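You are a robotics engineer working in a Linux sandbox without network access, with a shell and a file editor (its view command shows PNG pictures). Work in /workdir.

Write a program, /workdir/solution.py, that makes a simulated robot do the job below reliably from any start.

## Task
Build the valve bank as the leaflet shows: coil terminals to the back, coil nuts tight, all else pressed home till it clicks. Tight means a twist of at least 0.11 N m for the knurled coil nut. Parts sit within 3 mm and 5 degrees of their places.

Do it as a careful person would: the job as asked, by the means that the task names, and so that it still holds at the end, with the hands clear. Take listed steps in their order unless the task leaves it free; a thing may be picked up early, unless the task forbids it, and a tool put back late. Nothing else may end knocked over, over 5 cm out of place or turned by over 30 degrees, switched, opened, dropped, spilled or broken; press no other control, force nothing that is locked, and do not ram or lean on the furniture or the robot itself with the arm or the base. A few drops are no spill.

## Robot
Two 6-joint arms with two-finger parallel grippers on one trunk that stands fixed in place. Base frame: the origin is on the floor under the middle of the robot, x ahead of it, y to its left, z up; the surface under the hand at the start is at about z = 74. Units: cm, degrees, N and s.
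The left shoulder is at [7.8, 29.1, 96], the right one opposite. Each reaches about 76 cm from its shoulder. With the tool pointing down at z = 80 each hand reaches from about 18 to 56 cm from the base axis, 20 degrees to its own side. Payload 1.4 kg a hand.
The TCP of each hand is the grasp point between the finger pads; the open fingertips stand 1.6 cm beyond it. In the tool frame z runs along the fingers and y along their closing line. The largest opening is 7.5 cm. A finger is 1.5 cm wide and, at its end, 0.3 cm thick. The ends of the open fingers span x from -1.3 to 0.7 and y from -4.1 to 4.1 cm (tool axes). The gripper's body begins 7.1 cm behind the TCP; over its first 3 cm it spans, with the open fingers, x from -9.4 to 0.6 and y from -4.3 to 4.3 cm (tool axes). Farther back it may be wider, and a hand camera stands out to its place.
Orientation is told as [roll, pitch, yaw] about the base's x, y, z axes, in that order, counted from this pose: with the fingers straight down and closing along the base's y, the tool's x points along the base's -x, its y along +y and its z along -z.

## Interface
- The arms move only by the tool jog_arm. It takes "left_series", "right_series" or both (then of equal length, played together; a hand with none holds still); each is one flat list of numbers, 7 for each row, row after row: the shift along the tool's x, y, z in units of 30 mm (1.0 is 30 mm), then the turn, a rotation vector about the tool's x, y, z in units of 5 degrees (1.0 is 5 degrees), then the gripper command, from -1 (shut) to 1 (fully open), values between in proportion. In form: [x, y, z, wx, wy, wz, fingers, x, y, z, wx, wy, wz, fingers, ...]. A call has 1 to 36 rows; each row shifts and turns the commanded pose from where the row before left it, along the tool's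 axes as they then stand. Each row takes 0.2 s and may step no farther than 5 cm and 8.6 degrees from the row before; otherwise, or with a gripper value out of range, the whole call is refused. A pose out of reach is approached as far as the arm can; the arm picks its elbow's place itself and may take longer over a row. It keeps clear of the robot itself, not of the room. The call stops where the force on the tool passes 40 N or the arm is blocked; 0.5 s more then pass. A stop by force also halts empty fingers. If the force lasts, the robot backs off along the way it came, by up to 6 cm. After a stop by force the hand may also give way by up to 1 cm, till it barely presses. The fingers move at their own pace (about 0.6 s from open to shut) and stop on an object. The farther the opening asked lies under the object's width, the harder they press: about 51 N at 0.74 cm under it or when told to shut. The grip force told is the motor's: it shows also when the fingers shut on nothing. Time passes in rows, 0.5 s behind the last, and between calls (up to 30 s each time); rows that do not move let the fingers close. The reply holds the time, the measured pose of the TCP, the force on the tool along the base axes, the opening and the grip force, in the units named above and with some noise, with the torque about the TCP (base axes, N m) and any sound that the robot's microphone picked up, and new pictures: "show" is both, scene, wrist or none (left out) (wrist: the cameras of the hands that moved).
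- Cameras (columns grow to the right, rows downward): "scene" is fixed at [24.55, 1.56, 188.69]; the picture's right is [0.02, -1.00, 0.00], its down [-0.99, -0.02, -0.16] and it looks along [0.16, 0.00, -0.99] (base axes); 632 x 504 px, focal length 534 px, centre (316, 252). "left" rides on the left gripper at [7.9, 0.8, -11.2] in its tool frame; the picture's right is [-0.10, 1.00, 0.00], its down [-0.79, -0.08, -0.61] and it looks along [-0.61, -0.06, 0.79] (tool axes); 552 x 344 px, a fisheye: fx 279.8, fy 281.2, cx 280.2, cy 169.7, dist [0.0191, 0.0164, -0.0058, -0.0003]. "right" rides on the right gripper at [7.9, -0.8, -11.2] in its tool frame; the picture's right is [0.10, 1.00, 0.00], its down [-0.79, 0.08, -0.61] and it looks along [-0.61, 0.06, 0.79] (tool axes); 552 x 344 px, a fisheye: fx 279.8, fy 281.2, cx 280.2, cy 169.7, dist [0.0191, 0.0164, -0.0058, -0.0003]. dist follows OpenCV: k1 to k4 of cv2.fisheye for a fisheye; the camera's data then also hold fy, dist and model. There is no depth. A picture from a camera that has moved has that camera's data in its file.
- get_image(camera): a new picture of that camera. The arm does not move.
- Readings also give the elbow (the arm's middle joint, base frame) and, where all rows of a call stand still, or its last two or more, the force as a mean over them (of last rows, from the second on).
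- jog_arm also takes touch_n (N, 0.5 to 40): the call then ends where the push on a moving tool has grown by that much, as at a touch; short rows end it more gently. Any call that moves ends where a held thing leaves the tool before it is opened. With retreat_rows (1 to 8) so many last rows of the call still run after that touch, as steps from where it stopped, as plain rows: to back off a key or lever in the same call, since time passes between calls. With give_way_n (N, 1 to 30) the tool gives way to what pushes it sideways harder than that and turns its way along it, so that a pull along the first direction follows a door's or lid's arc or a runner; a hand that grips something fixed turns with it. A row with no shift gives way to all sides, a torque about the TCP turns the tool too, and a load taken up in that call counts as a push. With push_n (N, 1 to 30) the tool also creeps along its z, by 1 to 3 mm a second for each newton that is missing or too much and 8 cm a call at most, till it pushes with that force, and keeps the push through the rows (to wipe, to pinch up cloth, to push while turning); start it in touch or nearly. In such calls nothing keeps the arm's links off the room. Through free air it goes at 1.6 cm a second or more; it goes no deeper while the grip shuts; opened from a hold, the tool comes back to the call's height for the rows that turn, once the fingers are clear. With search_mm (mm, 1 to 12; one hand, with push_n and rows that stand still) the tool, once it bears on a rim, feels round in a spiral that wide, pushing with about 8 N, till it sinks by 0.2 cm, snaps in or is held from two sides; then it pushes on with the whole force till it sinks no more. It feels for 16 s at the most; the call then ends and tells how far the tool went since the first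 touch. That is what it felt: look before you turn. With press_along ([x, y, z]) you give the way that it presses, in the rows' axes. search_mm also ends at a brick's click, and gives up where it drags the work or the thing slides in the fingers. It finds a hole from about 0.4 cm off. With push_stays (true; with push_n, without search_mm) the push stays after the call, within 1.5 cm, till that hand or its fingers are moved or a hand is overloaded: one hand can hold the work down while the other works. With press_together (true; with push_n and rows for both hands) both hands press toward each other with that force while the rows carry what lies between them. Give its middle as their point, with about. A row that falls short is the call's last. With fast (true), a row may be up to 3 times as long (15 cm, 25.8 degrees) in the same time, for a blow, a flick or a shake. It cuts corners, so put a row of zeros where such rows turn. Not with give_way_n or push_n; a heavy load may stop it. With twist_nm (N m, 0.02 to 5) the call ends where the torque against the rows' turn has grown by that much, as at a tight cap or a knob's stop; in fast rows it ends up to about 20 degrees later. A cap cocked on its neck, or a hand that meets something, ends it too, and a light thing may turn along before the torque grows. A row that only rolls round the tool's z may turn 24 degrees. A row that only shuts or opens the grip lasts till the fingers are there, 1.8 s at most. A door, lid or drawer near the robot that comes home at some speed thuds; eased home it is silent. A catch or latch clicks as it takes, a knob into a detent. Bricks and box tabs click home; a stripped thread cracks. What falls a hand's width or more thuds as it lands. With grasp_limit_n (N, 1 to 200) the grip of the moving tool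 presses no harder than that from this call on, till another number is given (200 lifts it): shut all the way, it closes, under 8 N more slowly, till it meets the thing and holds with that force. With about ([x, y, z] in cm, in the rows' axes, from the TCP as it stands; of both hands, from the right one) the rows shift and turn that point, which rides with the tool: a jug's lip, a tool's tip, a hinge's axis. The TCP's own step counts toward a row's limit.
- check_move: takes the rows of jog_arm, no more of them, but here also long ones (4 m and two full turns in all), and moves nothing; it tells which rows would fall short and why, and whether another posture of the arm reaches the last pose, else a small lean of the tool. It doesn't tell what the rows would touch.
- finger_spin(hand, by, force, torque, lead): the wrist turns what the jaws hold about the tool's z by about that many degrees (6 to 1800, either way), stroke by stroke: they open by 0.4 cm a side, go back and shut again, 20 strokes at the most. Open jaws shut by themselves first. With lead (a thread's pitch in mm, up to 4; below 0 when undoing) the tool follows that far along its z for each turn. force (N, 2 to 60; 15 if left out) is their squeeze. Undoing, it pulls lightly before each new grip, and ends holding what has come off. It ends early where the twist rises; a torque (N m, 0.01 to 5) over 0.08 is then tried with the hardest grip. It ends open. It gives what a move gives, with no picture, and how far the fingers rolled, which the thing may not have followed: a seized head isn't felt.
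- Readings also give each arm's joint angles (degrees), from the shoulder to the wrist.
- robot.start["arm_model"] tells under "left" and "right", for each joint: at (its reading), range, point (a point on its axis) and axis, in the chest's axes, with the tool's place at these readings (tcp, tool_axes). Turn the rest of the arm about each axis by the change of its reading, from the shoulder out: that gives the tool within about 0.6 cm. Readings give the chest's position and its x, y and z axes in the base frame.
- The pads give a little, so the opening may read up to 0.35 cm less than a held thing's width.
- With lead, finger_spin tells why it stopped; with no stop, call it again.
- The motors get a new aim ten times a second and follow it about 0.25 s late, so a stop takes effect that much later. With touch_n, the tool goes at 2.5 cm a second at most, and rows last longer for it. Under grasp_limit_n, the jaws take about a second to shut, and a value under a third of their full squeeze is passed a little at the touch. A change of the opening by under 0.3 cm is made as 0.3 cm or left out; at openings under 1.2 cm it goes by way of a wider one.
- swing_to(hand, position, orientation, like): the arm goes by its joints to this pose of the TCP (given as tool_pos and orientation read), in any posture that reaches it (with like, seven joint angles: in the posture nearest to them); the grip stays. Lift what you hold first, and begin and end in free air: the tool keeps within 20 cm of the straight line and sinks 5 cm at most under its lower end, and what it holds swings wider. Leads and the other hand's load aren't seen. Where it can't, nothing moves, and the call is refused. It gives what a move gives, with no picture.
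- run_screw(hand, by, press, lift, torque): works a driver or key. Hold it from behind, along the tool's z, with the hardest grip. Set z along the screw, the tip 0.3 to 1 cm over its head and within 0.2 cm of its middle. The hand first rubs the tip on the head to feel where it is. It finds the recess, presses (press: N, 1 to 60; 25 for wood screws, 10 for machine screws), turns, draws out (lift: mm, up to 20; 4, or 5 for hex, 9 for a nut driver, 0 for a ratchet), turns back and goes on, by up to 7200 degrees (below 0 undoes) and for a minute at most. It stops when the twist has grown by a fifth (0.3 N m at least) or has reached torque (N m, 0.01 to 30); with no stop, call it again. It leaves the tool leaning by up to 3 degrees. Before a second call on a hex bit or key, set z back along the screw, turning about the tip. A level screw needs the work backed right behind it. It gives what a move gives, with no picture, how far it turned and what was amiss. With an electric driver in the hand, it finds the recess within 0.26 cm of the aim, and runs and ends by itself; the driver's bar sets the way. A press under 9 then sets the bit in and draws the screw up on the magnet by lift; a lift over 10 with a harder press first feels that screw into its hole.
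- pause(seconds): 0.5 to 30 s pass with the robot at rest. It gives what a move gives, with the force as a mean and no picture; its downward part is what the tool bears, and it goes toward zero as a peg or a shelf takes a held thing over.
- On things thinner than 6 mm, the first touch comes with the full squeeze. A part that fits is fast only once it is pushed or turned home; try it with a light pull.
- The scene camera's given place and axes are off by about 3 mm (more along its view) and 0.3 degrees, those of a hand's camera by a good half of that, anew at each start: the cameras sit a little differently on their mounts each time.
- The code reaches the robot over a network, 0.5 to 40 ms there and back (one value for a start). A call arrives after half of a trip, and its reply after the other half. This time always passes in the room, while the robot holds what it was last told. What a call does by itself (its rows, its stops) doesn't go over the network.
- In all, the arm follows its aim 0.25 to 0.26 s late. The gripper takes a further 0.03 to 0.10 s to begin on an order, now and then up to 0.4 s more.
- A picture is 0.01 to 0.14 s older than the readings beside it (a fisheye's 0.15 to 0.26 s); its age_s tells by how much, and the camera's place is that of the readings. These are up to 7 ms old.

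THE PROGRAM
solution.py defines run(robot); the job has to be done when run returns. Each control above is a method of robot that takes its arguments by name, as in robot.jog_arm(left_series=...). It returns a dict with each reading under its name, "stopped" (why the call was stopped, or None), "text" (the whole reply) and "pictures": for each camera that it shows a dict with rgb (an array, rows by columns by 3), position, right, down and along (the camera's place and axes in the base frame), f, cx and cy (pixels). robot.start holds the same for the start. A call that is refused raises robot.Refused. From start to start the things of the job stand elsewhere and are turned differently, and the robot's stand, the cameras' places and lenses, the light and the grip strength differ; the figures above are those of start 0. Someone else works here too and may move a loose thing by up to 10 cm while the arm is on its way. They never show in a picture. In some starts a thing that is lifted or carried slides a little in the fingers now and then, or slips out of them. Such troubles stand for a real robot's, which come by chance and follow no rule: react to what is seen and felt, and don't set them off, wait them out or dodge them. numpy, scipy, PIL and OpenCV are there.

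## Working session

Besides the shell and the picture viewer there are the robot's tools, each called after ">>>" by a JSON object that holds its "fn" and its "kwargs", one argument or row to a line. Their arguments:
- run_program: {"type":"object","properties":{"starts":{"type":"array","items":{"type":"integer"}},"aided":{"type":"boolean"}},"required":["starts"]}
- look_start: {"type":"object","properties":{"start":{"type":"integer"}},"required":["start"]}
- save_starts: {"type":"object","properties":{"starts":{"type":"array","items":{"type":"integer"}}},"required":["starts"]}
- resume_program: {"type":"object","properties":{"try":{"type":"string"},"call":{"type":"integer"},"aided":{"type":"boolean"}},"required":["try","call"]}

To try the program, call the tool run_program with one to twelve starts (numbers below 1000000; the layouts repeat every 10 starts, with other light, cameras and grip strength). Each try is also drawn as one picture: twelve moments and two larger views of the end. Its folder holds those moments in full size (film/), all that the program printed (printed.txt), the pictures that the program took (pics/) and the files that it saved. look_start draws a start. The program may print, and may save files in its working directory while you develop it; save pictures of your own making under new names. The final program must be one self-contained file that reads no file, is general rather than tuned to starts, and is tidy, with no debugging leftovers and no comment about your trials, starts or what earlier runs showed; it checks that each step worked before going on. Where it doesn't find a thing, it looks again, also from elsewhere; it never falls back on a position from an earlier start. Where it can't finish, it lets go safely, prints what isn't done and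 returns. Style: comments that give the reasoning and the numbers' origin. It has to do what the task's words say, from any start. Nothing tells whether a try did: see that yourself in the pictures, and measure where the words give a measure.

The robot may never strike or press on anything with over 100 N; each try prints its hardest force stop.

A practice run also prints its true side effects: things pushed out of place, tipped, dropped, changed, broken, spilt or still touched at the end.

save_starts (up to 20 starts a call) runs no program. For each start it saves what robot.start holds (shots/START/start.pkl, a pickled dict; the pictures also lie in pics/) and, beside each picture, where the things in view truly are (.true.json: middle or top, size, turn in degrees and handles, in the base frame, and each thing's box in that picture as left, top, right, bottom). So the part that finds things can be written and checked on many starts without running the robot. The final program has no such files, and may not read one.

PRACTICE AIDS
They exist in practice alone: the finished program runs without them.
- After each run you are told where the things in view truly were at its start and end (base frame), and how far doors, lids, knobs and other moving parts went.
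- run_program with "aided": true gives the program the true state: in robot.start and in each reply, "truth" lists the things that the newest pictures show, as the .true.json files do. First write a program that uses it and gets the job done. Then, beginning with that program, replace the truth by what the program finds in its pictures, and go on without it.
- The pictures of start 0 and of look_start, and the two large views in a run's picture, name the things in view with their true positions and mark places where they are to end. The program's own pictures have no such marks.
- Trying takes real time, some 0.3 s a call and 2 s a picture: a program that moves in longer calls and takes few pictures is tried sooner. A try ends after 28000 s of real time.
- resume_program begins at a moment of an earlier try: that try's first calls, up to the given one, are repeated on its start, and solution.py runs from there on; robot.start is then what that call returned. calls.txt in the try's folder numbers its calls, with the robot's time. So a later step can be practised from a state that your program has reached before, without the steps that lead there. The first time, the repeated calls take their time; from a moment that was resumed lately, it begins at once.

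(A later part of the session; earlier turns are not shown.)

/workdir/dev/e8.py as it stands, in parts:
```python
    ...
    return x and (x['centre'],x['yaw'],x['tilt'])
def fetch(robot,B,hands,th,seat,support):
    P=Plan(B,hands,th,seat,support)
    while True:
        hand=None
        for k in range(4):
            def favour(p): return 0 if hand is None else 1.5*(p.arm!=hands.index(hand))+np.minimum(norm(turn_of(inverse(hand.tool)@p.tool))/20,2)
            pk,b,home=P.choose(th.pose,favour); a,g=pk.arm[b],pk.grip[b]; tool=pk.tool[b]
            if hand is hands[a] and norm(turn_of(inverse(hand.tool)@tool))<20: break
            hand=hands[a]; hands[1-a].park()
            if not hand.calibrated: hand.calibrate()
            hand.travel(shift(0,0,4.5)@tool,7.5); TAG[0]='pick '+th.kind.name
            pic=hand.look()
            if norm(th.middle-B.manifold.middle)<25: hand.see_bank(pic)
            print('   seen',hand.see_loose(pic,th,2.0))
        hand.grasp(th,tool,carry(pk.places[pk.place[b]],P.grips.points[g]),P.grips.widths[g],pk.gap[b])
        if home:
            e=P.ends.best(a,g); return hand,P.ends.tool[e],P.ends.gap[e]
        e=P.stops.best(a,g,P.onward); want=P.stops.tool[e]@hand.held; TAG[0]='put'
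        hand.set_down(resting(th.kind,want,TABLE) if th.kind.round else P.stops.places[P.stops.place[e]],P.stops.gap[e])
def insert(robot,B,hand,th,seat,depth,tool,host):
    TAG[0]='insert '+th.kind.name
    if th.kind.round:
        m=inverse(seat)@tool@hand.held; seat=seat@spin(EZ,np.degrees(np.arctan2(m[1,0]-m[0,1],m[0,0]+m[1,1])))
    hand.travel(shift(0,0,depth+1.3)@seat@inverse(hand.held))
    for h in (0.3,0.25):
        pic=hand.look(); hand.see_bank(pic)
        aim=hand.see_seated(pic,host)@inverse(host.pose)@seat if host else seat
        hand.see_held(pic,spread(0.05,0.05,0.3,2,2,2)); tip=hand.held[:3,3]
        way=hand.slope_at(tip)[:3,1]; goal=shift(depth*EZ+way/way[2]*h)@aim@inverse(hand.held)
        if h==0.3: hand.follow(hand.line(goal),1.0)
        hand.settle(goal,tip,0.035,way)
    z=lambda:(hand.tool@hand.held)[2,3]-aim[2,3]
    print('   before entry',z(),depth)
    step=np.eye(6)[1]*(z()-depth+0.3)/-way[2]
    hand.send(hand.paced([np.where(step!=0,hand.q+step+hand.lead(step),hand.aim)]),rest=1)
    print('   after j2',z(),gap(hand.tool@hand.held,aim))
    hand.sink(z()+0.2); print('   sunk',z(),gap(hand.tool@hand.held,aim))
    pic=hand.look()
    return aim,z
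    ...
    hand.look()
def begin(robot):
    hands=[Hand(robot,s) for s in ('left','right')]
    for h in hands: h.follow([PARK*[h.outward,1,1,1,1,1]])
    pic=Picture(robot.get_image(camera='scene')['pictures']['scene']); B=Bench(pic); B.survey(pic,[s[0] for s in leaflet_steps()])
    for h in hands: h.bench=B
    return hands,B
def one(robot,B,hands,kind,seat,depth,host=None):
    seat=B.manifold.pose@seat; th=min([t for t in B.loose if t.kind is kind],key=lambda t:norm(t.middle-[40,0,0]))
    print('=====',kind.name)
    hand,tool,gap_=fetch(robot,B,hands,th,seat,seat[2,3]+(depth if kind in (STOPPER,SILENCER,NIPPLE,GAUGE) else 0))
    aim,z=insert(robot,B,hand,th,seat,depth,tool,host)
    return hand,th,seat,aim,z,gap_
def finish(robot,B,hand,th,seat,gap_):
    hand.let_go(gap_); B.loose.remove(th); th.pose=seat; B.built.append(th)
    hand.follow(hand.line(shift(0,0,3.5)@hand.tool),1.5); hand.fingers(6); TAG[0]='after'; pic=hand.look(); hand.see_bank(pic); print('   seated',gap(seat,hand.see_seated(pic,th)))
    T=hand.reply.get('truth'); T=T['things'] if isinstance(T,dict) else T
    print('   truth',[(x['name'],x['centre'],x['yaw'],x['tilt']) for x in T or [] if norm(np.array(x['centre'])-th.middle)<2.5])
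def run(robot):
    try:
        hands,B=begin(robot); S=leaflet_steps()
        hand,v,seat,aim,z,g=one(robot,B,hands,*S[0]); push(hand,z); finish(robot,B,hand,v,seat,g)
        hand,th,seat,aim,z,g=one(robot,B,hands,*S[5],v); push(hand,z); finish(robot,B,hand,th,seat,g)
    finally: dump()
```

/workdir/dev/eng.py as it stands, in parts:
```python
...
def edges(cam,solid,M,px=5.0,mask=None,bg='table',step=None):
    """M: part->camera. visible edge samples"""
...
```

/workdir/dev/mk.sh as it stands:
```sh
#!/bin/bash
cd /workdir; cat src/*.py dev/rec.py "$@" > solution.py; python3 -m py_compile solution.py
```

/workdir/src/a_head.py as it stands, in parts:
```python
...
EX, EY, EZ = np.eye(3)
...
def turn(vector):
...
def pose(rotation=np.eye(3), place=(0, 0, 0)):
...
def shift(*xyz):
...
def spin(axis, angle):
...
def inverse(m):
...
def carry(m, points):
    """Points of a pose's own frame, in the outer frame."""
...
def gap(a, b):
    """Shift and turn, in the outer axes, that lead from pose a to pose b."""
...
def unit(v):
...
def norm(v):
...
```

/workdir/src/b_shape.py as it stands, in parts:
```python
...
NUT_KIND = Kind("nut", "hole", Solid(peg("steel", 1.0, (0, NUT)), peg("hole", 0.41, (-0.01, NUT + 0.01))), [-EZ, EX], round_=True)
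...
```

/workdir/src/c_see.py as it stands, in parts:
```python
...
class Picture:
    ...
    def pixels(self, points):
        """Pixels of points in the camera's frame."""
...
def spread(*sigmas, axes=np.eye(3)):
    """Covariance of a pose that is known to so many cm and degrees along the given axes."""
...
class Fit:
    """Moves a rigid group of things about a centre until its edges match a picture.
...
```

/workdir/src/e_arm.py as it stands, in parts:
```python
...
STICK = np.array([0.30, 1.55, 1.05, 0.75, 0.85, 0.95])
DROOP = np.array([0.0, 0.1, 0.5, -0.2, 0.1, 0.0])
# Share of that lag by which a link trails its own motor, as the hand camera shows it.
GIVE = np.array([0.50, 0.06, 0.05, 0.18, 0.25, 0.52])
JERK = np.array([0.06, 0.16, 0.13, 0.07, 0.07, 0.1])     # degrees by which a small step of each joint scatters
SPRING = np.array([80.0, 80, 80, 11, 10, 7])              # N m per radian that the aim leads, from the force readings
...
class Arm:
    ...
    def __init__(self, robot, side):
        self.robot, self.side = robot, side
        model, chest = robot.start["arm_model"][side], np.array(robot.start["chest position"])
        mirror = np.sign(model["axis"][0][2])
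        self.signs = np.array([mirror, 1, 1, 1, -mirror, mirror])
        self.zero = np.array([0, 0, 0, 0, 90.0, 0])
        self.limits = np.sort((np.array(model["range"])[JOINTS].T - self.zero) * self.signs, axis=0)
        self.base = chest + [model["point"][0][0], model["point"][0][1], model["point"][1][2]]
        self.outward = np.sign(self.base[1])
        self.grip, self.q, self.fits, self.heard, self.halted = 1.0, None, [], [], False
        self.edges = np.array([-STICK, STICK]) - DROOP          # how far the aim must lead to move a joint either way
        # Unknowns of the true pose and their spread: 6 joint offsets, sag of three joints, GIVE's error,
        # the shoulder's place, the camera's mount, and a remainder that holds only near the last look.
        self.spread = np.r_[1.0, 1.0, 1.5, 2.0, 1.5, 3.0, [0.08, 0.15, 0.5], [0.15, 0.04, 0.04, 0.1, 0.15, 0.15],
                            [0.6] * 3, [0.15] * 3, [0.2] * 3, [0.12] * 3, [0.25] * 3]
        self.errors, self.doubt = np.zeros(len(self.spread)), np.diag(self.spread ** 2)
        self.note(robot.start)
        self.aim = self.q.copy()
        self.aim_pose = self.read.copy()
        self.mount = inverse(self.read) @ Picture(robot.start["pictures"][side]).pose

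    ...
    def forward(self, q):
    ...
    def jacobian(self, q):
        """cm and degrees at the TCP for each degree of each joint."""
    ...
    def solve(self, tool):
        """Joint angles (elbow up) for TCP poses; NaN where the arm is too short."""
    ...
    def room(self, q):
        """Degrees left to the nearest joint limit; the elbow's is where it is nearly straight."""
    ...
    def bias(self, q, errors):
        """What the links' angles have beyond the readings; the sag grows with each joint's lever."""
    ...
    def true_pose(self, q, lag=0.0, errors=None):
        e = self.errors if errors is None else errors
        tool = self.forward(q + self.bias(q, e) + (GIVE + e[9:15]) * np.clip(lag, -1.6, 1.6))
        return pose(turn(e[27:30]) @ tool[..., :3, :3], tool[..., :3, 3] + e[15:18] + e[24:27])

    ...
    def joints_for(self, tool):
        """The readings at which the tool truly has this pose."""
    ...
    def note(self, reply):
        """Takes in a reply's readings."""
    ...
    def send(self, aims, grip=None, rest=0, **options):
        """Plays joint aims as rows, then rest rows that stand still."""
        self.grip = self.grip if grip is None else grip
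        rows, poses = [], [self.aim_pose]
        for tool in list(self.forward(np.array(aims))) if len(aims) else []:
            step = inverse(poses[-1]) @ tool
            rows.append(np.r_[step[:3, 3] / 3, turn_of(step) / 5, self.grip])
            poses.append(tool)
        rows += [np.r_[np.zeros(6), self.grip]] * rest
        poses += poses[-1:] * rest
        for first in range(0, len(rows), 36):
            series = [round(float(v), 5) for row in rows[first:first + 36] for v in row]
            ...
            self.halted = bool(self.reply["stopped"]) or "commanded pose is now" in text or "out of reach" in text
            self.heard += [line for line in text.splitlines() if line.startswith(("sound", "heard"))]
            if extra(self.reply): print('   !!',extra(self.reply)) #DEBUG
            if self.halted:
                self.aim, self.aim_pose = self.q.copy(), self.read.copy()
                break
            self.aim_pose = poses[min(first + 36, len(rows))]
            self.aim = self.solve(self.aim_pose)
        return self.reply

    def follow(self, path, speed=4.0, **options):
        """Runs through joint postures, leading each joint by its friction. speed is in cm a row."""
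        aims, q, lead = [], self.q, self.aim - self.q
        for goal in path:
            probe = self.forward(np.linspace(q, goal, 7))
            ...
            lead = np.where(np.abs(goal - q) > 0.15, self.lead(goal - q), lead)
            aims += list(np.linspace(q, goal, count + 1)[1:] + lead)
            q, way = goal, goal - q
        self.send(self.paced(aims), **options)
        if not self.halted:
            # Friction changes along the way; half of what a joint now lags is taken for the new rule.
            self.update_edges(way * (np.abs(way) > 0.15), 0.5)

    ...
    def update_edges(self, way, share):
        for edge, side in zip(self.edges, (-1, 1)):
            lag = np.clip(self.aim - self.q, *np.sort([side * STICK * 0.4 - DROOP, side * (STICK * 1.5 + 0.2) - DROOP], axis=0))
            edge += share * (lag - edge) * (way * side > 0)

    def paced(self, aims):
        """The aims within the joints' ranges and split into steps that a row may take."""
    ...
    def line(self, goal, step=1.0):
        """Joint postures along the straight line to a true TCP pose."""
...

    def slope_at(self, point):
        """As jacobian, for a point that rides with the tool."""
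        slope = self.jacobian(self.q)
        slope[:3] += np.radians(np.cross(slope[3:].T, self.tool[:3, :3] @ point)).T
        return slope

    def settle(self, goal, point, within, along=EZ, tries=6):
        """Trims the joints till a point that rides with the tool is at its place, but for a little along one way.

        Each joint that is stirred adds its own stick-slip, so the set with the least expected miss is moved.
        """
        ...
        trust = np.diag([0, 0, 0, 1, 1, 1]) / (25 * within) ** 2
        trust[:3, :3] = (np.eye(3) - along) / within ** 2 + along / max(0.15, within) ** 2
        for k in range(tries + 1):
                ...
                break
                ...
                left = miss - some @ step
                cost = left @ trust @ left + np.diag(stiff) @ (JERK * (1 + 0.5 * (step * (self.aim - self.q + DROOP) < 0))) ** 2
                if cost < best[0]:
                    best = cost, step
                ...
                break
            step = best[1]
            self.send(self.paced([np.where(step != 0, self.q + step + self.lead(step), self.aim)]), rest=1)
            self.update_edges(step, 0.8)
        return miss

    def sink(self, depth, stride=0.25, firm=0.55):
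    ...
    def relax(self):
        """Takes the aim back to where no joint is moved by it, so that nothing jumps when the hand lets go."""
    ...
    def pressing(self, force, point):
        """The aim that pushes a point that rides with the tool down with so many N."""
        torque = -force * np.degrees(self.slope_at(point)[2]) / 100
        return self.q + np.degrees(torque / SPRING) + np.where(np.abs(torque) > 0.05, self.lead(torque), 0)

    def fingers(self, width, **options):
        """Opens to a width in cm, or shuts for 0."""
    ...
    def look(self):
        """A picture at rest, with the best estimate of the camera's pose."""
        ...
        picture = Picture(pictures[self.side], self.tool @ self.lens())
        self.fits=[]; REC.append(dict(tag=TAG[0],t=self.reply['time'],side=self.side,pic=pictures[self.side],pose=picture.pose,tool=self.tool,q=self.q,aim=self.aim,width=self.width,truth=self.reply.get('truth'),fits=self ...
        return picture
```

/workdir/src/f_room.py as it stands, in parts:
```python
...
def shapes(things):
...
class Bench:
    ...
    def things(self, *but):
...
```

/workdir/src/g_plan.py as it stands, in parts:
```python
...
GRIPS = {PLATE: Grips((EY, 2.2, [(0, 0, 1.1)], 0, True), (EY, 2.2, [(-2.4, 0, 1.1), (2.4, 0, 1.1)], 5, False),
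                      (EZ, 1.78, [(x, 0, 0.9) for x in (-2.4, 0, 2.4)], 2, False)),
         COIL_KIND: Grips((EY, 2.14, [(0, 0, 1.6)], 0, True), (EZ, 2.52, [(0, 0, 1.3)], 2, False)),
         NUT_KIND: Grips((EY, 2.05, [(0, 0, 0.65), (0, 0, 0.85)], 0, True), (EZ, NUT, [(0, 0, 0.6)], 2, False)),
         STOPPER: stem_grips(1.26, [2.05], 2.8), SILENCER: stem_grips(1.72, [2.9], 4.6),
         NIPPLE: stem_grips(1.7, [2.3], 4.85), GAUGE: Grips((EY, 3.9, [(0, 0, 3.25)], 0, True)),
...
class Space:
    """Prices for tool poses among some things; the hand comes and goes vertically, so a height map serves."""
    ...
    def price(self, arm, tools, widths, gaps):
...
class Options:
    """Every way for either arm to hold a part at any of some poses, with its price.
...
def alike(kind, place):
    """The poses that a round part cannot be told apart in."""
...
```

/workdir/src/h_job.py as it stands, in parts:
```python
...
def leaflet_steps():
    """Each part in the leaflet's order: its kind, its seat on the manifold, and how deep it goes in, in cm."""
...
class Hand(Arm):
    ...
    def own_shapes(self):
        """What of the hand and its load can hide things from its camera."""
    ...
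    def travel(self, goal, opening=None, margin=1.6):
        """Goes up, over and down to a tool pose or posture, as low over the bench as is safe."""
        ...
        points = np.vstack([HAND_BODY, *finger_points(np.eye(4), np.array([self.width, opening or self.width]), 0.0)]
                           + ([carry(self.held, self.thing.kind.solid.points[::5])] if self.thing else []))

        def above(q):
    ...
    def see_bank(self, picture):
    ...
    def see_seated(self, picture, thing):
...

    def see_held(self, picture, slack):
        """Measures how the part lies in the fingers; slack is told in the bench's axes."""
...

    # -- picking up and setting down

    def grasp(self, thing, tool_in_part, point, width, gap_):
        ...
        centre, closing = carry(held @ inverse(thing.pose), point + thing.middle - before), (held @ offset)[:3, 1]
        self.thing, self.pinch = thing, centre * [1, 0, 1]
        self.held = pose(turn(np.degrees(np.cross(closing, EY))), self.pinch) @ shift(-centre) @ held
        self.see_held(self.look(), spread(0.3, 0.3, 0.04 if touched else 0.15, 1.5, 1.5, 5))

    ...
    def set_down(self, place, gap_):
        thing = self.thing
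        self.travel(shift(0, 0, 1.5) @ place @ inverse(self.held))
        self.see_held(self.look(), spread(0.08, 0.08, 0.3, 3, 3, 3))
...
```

View /workdir/v/m.png

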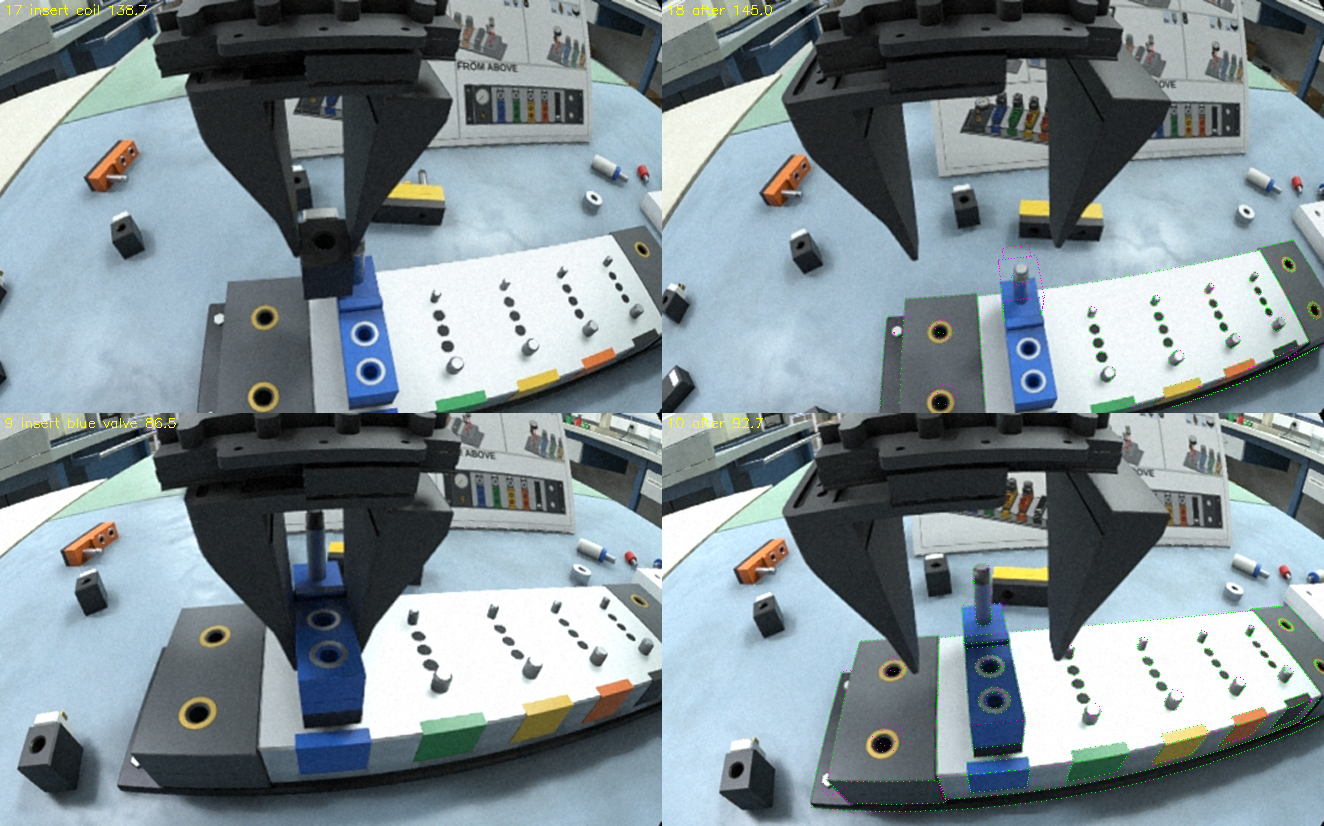

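```bash
cd /workdir; python3 - <<'E'
s=open('src/e_arm.py').read()
def rep(a,b,n=1):
    global s
    assert s.count(a)>=1,a
    s=s.replace(a,b)
rep("""# Share of that lag by which a link trails its own motor, as the hand camera shows it.
GIVE = np.array([0.50, 0.06, 0.05, 0.18, 0.25, 0.52])
""","""# Share of that lag by which a link trails its own motor, as the hand camera shows it; of any more lag, FLEX.
GIVE, FLEX = np.array([0.50, 0.06, 0.05, 0.18, 0.25, 0.52]), 0.08
""")
rep("""        tool = self.forward(q + self.bias(q, e) + (GIVE + e[9:15]) * np.clip(lag, -1.6, 1.6))
""","""        play = np.clip(lag, -1.4 * STICK, 1.4 * STICK)
        tool = self.forward(q + self.bias(q, e) + (GIVE + e[9:15]) * play + FLEX * (lag - play))
""")
rep("print('      ","log('      ")
rep("print('    look'","log('    look'")
rep("""            self.heard += [line for line in text.splitlines() if line.startswith(("sound", "heard"))]
            if extra(self.reply): print('   !!',extra(self.reply)) #DEBUG
            if self.halted:
                self.aim, self.aim_pose = self.q.copy(), self.read.copy()
                break
            self.aim_pose = poses[min(first + 36, len(rows))]
            self.aim = self.solve(self.aim_pose)
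        return self.reply
""","""            self.heard += " ".join(line for line in text.splitlines() if line.startswith("heard"))
            if extra(self.reply): log('   !!',extra(self.reply)) #DEBUG
            if self.halted:
                # A stop resets the aim, and the arm moves on a little; the motors' torque tells where the aim now is.
                self.note(self.robot.pause(seconds=1.0))
                self.aim = self.q + self.felt_lag()
                self.aim_pose = self.forward(self.aim)
                break
            self.aim_pose = poses[min(first + 36, len(rows))]
            self.aim = self.solve(self.aim_pose)
            LAGS.append((self.side,self.reply['time'],self.q,self.aim-self.q,self.felt_lag(),rest,self.width)) #DEBUG
        return self.reply

    def felt_lag(self):
        \"\"\"The joints' lag behind their aim, from the force reading.\"\"\"
        slope = self.jacobian(self.q)
        torque = np.degrees(slope[:3]).T @ self.reply[self.side + "_ft_force"] / 100 + slope[3:].T @ self.reply[self.side + "_ft_torque"]
        return -np.degrees(torque / SPRING)
""")
rep("self.grip, self.q, self.fits, self.heard, self.halted = 1.0, None, [], [], False","self.grip, self.q, self.fits, self.heard, self.halted = 1.0, None, [], \"\", False")
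rep("""    def follow(self, path, speed=4.0, **options):
        \"\"\"Runs through joint postures, leading each joint by its friction. speed is in cm a row.\"\"\"
        aims, q, lead = [], self.q, self.aim - self.q
""","""    def follow(self, path, speed=4.0, push=0.0, **options):
        \"\"\"Runs through joint postures, leading each joint by its friction. speed is in cm a row, push in N downward.\"\"\"
        aims, q, lead = [], self.q, np.clip(self.aim - self.q, *self.edges)
""")
rep("""            aims += list(np.linspace(q, goal, count + 1)[1:] + lead)
""","""            aims += list(np.linspace(q, goal, count + 1)[1:] + lead + self.springs(goal, push, np.zeros(3)))
""")
rep("""        if not self.halted:
            # Friction""","""        if not self.halted and not push:
            # Friction""")
rep("[side * STICK * 0.4 - DROOP, side * (STICK * 1.5 + 0.2) - DROOP]","[side * STICK * 0.4 - DROOP, side * (STICK * 1.8 + 0.2) - DROOP]")
rep("""    def slope_at(self, point):
        \"\"\"As jacobian, for a point that rides with the tool.\"\"\"
        slope = self.jacobian(self.q)
        slope[:3] += np.radians(np.cross(slope[3:].T, self.tool[:3, :3] @ point)).T
        return slope
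""","""    def slope_at(self, point, q=None):
        \"\"\"As jacobian, for a point that rides with the tool.\"\"\"
        q = self.q if q is None else q
        slope = self.jacobian(q)
        slope[:3] += np.radians(np.cross(slope[3:].T, self.true_pose(q)[:3, :3] @ point)).T
        return slope

    def springs(self, q, force, point):
        \"\"\"The lag at which the motors push a point that rides with the tool down with so many N.\"\"\"
        return np.degrees(-force * np.degrees(self.slope_at(point, q)[2]) / 100 / SPRING) if force else np.zeros(6)
""")
rep("""    def settle(self, goal, point, within, along=EZ, tries=6):
        \"\"\"Trims the joints till a point that rides with the tool is at its place, but for a little along one way.
""","""    def settle(self, goal, point, within, along=EZ, leeway=0.15, tries=6):
        \"\"\"Trims the joints till a point that rides with the tool is at its place, but for some leeway along one way.
""")
rep("along / max(0.15, within) ** 2","along / leeway ** 2")
rep("""                cost = left @ trust @ left + np.diag(stiff) @ (JERK * (1 + 0.5 * (step * (self.aim - self.q + DROOP) < 0))) ** 2
""","""                # A joint that turns round is less sure, and the shoulder jumps when it lifts.
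                jerk = JERK * (1 + 0.5 * (step * (self.aim - self.q + DROOP) < 0)) * [1, 1 + (step[1] < 0), 1, 1, 1, 1]
                cost = left @ trust @ left + np.diag(stiff) @ jerk ** 2
""")
rep("""            step = best[1]
            self.send(self.paced([np.where(step != 0, self.q + step + self.lead(step), self.aim)]), rest=1)
            self.update_edges(step, 0.8)
        return miss
""","""            self.nudge(best[1])
        return miss

    def nudge(self, step):
        \"\"\"Moves some joints a little and leaves the others' aims alone; a joint that sticks gets more lead next time.\"\"\"
        before = self.q
        self.send(self.paced([np.where(step != 0, self.q + step + self.lead(step), self.aim)]), rest=1)
        self.update_edges(step, 0.8)
        stuck = np.abs(self.q - before) < 0.25 * np.abs(step)
        self.edges += 0.08 * STICK * stuck * np.array([-1.0 * (step < 0), step > 0])
""")
rep("""        torque = -force * np.degrees(self.slope_at(point)[2]) / 100
        return self.q + np.degrees(torque / SPRING) + np.where(np.abs(torque) > 0.05, self.lead(torque), 0)
""","""        lag = self.springs(self.q, force, point)
        return self.q + lag + np.where(np.abs(lag) > 0.2, self.lead(lag), 0)
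""")
rep("self.fits=[]; REC.append(dict(tag=TAG[0],t=self.reply['time'],side=self.side,pic=pictures[self.side]","self.fits=[]; REC.append(dict(tag=TAG[0],t=self.reply['time'],side=self.side,held=getattr(self,'held',None),pic=small(pictures[self.side])")
open('src/e_arm.py','w').write(s)

s=open('src/h_job.py').read()
rep("print('      ","log('      ")
rep("print('    ","log('    ")
a=s.index("    def see_held("); b=s.index("    # -- picking up")
s=s[:a]+'''    def see_held(self, picture, slack, slides=(0.0, 0.6, 1.2, 1.8)):
        """Measures how the part lies in the fingers, also if it has slid down or swung; slack is in the bench's axes."""
        solid, place, centre = self.thing.kind.solid, self.tool @ self.held, carry(self.tool, self.pinch)
        others = shapes(self.bench.things(self.thing)) + self.own_shapes()[:2]
        # The pads leave it free only to slide along them and to turn about the closing line.
        pads = np.linalg.inv(spread(9, 0.04, 9, 0.5, 20, 0.5 if self.width > 1 else 5, axes=self.tool))
        down, best = unit(np.cross(self.tool[:3, 1], np.cross(self.tool[:3, 1], EZ))), (0.0, None, 0.0)
        for swing, slide in itertools.product((0, 12, -12, 25, -25), slides):
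            start = pose(turn(swing * self.tool[:3, 1]), centre + slide * down) @ shift(-centre) @ place
            doubt = slack + (spread(0.15, 0.15, 0.3, 4, 4, 4) if swing or slide else 0)
            fit = Fit(picture, [(solid, start)], others, centre, np.linalg.inv(np.linalg.inv(doubt) + pads), 8, 2)
            # A change has to match clearly better than no change.
            merit = fit.share * fit.count / (fit.count + 20) - 0.08 * bool(swing or slide)
            if merit > best[0]:
                best = merit, fit.motion @ start, fit.share
                log('      held',swing,slide,round(fit.share,2),fit.count,gap(place,best[1])); self.fits.append(fit) #DEBUG
            if best[2] > 0.85 * self.clarity:
                break
        if best[2] > 0.3:
            self.held, self.clarity = inverse(self.tool) @ best[1], max(best[2], 0.5)
        return best[2] > 0.3

'''+s[b:]
rep("self.thing, self.pinch = thing, centre * [1, 0, 1]","self.thing, self.pinch, self.clarity = thing, centre * [1, 0, 1], 0.5")
rep("spread(0.3, 0.3, 0.04 if touched else 0.15, 1.5, 1.5, 5))","spread(0.3, 0.3, 0.04 if touched else 0.15, 1.5, 1.5, 5), [0.0])")
rep("""                           + ([carry(self.held, self.thing.kind.solid.points[::5])] if self.thing else []))
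""","""                           + ([carry(self.held, self.thing.kind.solid.points[::5]) + [0, 0, 1]] if self.thing else []))
""")
rep("self.travel(shift(0, 0, 1.5) @ place","self.travel(shift(0, 0, 2.5) @ place")
open('src/h_job.py','w').write(s)
E
cat > dev/rec.py <<'E'

import pickle, time, os, sys
np.set_printoptions(precision=2,suppress=True,linewidth=200)
REC=[]; LAGS=[]
TAG=['']
LOGF=[None]
def log(*a):
    if LOGF[0] is None: LOGF[0]=open('log.txt','w',buffering=1)
    print(*[round(float(x),2) if isinstance(x,(float,np.floating)) else x for x in a],file=LOGF[0])
def say(*a):
    log(*a); print(*[round(float(x),2) if isinstance(x,(float,np.floating)) else x for x in a])
def small(p): return {**p,'rgb':cv2.imencode('.jpg',p['rgb'],[1,97,cv2.IMWRITE_JPEG_SAMPLING_FACTOR,cv2.IMWRITE_JPEG_SAMPLING_FACTOR_444])[1].tobytes()}
def dump():
    pickle.dump([{**r,'fits':[dict(pixels=f.edges.pixels.astype('f4'),matched=f.matched.astype('f2'),share=f.share) for f in r.get('fits',[]) if hasattr(f,'edges')]} for r in REC],open('rec.pkl','wb'))
    pickle.dump(LAGS,open('lags.pkl','wb'))
def extra(reply):
    return [l for l in reply['text'].split('\n') if not l.startswith(('time','left_','right_','chest','left j','right j','stops so far'))]
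def truths(reply,near,r=2.5):
    T=reply.get('truth'); T=T['things'] if isinstance(T,dict) else T
    return [(x['name'],x['centre'],x['yaw'],x['tilt']) for x in T or [] if norm(np.array(x['centre'])-near)<r]
E
python3 - <<'E'
s=open('/workdir/dev/e8.py').read()
a=s.index('def insert('); b=s.index('def begin(')
s=s[s.index('def fetch('):a]+'''def insert(robot,B,hand,th,seat,depth,tool,host,off=(0,0,0)):
    TAG[0]='insert '+th.kind.name
    if th.kind.round:
        m=inverse(seat)@tool@hand.held; seat=seat@spin(EZ,np.degrees(np.arctan2(m[1,0]-m[0,1],m[0,0]+m[1,1])))
    hand.travel(shift(0,0,depth+2.3)@seat@inverse(hand.held))
    for h in (0.55,0.4):
        pic=hand.look(); hand.see_bank(pic)
        aim=hand.see_seated(pic,host)@inverse(host.pose)@seat if host else seat
        hand.see_held(pic,spread(0.05,0.05,0.3,2,2,2)); tip=hand.held[:3,3]
        way=hand.slope_at(tip)[:3,1]; goal=shift(depth*EZ+way/way[2]*h+off)@aim@inverse(hand.held)
        if h>0.5: hand.follow(hand.line(goal),1.0)
        hand.settle(goal,tip,0.06 if h>0.5 else 0.035,way,0.2)
    z=lambda:(hand.tool@hand.held)[2,3]-aim[2,3]
    say('   before entry',z(),depth)
    hand.nudge(np.eye(6)[1]*(z()-depth+0.5)/-way[2])
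    say('   after j2',z(),gap(hand.tool@hand.held,aim))
    return aim,z
def push(hand,z,aim,forces=(3,6,9,12,15,18,21,24)):
    hand.heard=''
    for F in forces:
        hand.send(hand.paced([hand.pressing(F,hand.held[:3,3])]),rest=1); say('   push',F,gap(aim,hand.tool@hand.held),hand.reply[hand.side+'_ft_force'],hand.width,hand.heard)
        if hand.heard or hand.halted: break
    hand.look()
'''+s[b:s.index('def run(')]
s=s.replace("print(","say(").replace("def one(robot,B,hands,kind,seat,depth,host=None)","def one(robot,B,hands,kind,seat,depth,host=None,off=(0,0,0))").replace("tool,host)\n    return","tool,host,off)\n    return")
s=s.replace("""    T=hand.reply.get('truth'); T=T['things'] if isinstance(T,dict) else T
    say('   truth',[(x['name'],x['centre'],x['yaw'],x['tilt']) for x in T or [] if norm(np.array(x['centre'])-th.middle)<2.5])""","    say('   truth',truths(hand.reply,th.middle))")
open('/workdir/dev/x.py','w').write(s)
E
cat > dev/e9.py <<'E'
def stroke_plan(B,hand,th,seat,grip=None):
    O=Options([hand],Space(B.things(th),seat[2,3]),NUT_KIND,alike(NUT_KIND,seat),(0.8,))
    tips=carry(O.tool,[(x,0,1.6) for x in (0.58,-0.3)])[...,2].min(axis=1)-seat[2,3]
    P=np.full((O.size[1],24),np.inf); ok=(tips>0.2)&(tips<0.5)&GRIPS[NUT_KIND].fits[O.grip]; P[O.grip[ok],O.place[ok]]=O.price[ok]
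    best=(np.inf,)
    for n in range(2,13):
        c=np.max([np.roll(P,k,axis=1) for k in range(n+1)],axis=0)+GRIPS[NUT_KIND].prices[:,None]+60/n
        g,k=np.unravel_index(c.argmin(),c.shape)
        if c.min()<best[0]: best=(c.min(),g,k,n)
    _,g,k,n=best; say('stroke',best,GRIPS[NUT_KIND].tools[g][:3].ravel())
    return alike(NUT_KIND,seat)[k]@GRIPS[NUT_KIND].tools[g],15*n
def arc(hand,axis,tool,angles):
    return hand.joints_for(shift(axis)@spin(EZ,np.array(angles,float))@shift(-axis)@tool)
def nut(robot,B,hand,th,seat,aim,z):
    axis=aim[:3,3]; s=hand.side
    def st(t): 
        r=hand.reply; tq=np.array(r[s+'_ft_torque'])+np.cross(hand.tool[:3,3]-axis,r[s+'_ft_force'])/100
        m=hand.tool; hand.look(); say(t,r[s+'_ft_force'],tq,'yaw',np.degrees(np.arctan2(-m[0,1],m[1,1])),'z',m[2,3]-axis[2],hand.width,[x[1:] for x in truths(hand.reply,axis,2) if 'nut' in x[0]],hand.heard)
    st('on')
    P=arc(hand,axis,hand.tool,np.arange(-7,-120,-7)); P=P[np.cumprod(hand.room(P)>2).astype(bool)]; say('first',7*len(P))
    if len(P): hand.follow(P,push=5,rest=2)
    st('first')
    tool,span=stroke_plan(B,hand,th,aim); tool=shift(0,0,0.2)@tool
    hand.relax(); hand.fingers(3.8); hand.follow(hand.line(shift(0,0,2)@hand.tool),1.5); st('let go')
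    hand.follow([hand.joints_for(shift(0,0,2)@tool)]); pic=hand.look(); hand.see_bank(pic); hand.follow(hand.line(tool),1.0)
    for k,lim in enumerate([10]*12+[15,20,30,40,200]):
        hand.settle(tool,carry(inverse(tool),axis+[0,0,0.8]),0.15,tries=3)
        hand.send([],grip=-1,rest=6,grasp_limit_n=lim)
        hand.follow(arc(hand,axis,hand.tool,np.linspace(0,-span,span//7+1)[1:]),push=2,rest=3); st(f'stroke {k} {lim}')
        if 'crack' in hand.heard: break
        hand.relax(); hand.fingers(3.8)
        hand.follow(arc(hand,axis,tool,np.linspace(-span,0,span//7+1)[1:]))
def run(robot):
    try:
        hands,B=begin(robot); S=leaflet_steps()
        hand,v,seat,aim,z,g=one(robot,B,hands,*S[0]); push(hand,z,aim); finish(robot,B,hand,v,seat,g)
        hand,th,seat,aim,z,g=one(robot,B,hands,*S[5],v); push(hand,z,aim); finish(robot,B,hand,th,seat,g)
        hand,th,seat,aim,z,g=one(robot,B,hands,*S[9],th); push(hand,z,aim,(3,6)); nut(robot,B,hand,th,seat,aim,z)
    finally: dump()
E
cat > dev/e10.py <<'E'
def run(robot):
    try:
        hands,B=begin(robot); S=leaflet_steps()
        for k in (4,15,17,18):
            try:
                hand,v,seat,aim,z,g=one(robot,B,hands,*S[k]); push(hand,z,aim); finish(robot,B,hand,v,seat,g)
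            except Snag as e: say('SNAG',e)
    finally: dump()
E
dev/mk.sh dev/x.py dev/e9.py
```

```text
(no output)
```

>>> {"fn": "run_program", "kwargs": {
  "starts": [10],
  "aided": true
}}

```text
start 10: the program ran to its end; ended at 631 s after 308 calls; force stops 0; side effects: bank coil is still touched; picture: runs/010_start10/film.png
truly, at the start (base frame, cm): plug-on coil middle [54.5, 43.7, 75.3], turned -101.0 degrees; plug-on coil middle [45.0, 22.2, 75.3], turned -78.0 degrees; plug-on coil middle [60.7, 27.3, 75.3], turned -62.0 degrees; plug-on coil middle [64.7, 11.2, 75.3], turned -83.0 degrees; blue bank valve middle [48.6, 28.3, 77.0], turned -121.0 degrees; green bank valve middle [33.7, 29.9, 75.1], turned -97.0 degrees; yellow bank valve middle [63.0, 2.0, 75.1], turned 174.0 degrees; orange bank valve middle [72.4, 33.0, 75.1], turned 80.0 degrees; knurled coil nut middle [37.4, -34.8, 74.6], turned -1.0 degrees; knurled coil nut middle [27.3, -31.9, 74.6], turned -37.0 degrees; knurled coil nut middle [59.4, -18.8, 74.6], turned 147.0 degrees; knurled coil nut middle [42.9, -46.8, 74.6], turned -130.0 degrees; blanking plate middle [43.7, 40.4, 74.9], turned 51.0 degrees; port stopper middle [39.0, -30.4, 74.6], turned -105.0 degrees; port stopper middle [62.7, -32.1, 74.6], turned 152.0 degrees; push-in gauge middle [33.8, -27.3, 76.1], turned 105.0 degrees
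truly, at the end (base frame, cm): plug-on coil middle [54.5, 43.7, 75.3], turned -101.0 degrees; plug-on coil middle [51.6, 7.5, 81.7], turned -92.0 degrees; plug-on coil middle [60.7, 27.3, 75.3], turned -62.0 degrees; plug-on coil middle [64.7, 11.2, 75.3], turned -83.0 degrees; blue bank valve middle [48.5, 7.6, 80.6], turned -91.0 degrees; green bank valve middle [33.7, 29.9, 75.1], turned -97.0 degrees; yellow bank valve middle [63.0, 2.0, 75.1], turned 174.0 degrees; orange bank valve middle [72.4, 33.0, 75.1], turned 80.0 degrees; knurled coil nut middle [50.9, 7.5, 83.6], turned 91.0 degrees; knurled coil nut middle [42.9, -46.8, 74.6], turned -130.0 degrees; blanking plate middle [43.7, 40.4, 74.9], turned 51.0 degrees; port stopper middle [62.7, -32.1, 74.6], turned 152.0 degrees; supply nipple middle [42.6, -25.2, 74.9], turned 42.0 degrees; push-in silencer middle [61.4, -37.8, 74.9], turned -80.0 degrees; push-in silencer middle [63.8, -25.6, 74.9], turned 39.0 degrees; leaflet middle [79.9, -7.0, 87.3], turned -90.0 degrees
6, 7.6, 81.7], -91.0, 0)]
===== nut
   seen True
   before entry 1.01 0.6
   after j2 0.61 [ 0.3   0.18 -0.61  0.79 -1.2   0.18]
   push 3 [-0.24 -0.16  0.65 -0.54  1.3  -0.41] [-5.9, -3.5, 5.0] 1.96 
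   push 6 [-0.22 -0.09  0.69 -0.41  1.25 -0.35] [-4.2, -2.8, 7.7] 1.96 
on [-4.1, -2.7, 8.0] [ 0.09 -0.11 -0.01] yaw 59.69 z 2.39 1.96 [([50.5, 7.4, 84.3], -164.0, 1)] 
first 63
first [-5.9, -6.6, 3.3] [ 0.18 -0.15  0.16] yaw -2.89 z 2.37 1.96 [([50.9, 7.5, 84.2], 133.0, 0)] 
stroke (np.float64(12.576922109095207), np.int64(193), np.int64(2), 8) [-0.64  0.    0.77 -0.83  0.    1.    0.    0.   -0.77  0.   -0.64  1.81]
let go [-2.6, -3.4, 0.4] [ 0.14 -0.12  0.02] yaw -3.28 z 4.47 3.76 [([50.9, 7.6, 84.2], 133.0, 0)] 
stroke 0 10 [-5.3, -7.2, 1.6] [ 0.15 -0.    0.17] yaw -16.27 z 1.96 2.02 [([50.9, 7.6, 84.2], 13.0, 0)] 
stroke 1 10 [-4.3, -7.3, 1.8] [ 0.15 -0.04  0.18] yaw -15.17 z 2.15 1.99 [([50.9, 7.7, 84.1], -106.0, 1)] 
stroke 2 10 [-5.5, -7.7, 1.5] [ 0.18 -0.05  0.18] yaw -15.8 z 2.09 2.01 [([50.9, 7.7, 84.1], 136.0, 1)] 
stroke 3 10 [-4.3, -6.9, 1.9] [0.17 0.02 0.19] yaw -15.45 z 2.1 2.01 [([50.9, 7.7, 84.1], 18.0, 1)] 
stroke 4 10 [-4.0, -6.5, 2.3] [0.16 0.04 0.17] yaw -14.62 z 2.01 1.99 [([50.9, 7.7, 84.0], -102.0, 1)] 
stroke 5 10 [-4.3, -7.1, 2.4] [0.15 0.02 0.2 ] yaw -15.55 z 1.92 2.01 [([50.9, 7.6, 84.0], 141.0, 0)] 
stroke 6 10 [-4.0, -5.4, 1.4] [ 0.11 -0.03  0.15] yaw -15.04 z 1.62 2.04 [([50.9, 7.6, 83.9], 30.0, 1)] 
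stroke 7 10 [-4.6, -7.6, 2.1] [0.17 0.01 0.17] yaw -15.39 z 1.58 2.02 [([50.9, 7.6, 83.9], -89.0, 0)] 
stroke 8 10 [-5.4, -7.4, 1.8] [0.12 0.02 0.18] yaw -14.48 z 1.63 2.02 [([50.9, 7.7, 83.9], 152.0, 1)] 
stroke 9 10 [-4.6, -6.7, 1.8] [0.12 0.03 0.16] yaw -15.41 z 2.09 1.99 [([50.9, 7.5, 83.8], 32.0, 1)] 
stroke 10 10 [-5.1, -6.9, 1.7] [ 0.13 -0.05  0.18] yaw -14.81 z 1.63 2.04 [([50.9, 7.6, 83.8], -82.0, 1)] 
stroke 11 10 [-4.5, -5.7, 3.2] [0.12 0.02 0.17] yaw -14.71 z 1.76 1.99 [([50.9, 7.6, 83.7], 161.0, 0)] 
stroke 12 15 [-1.8, -3.9, 2.8] [ 0.11 -0.    0.14] yaw -14.91 z 2.39 1.99 [([50.9, 7.6, 83.7], 43.0, 0)] 
stroke 13 20 [-4.2, -5.9, 3.3] [ 0.15 -0.03  0.18] yaw -15.78 z 2.34 1.99 [([50.9, 7.5, 83.6], -79.0, 0)] 
stroke 14 30 [-2.8, -6.7, 1.8] [0.13 0.03 0.23] yaw -16.27 z 2.06 1.97 [([50.9, 7.6, 83.6], -174.0, 0)] 
stroke 15 40 [-3.7, -7.0, 2.0] [ 0.12 -0.07  0.27] yaw -15.2 z 1.65 1.96 [([50.9, 7.5, 83.6], 116.0, 1)] 
stroke 16 200 [-2.3, -7.5, 2.9] [0.02 0.01 0.24] yaw -16.08 z 1.64 1.96 [([50.9, 7.5, 83.6], 91.0, 1)]
```

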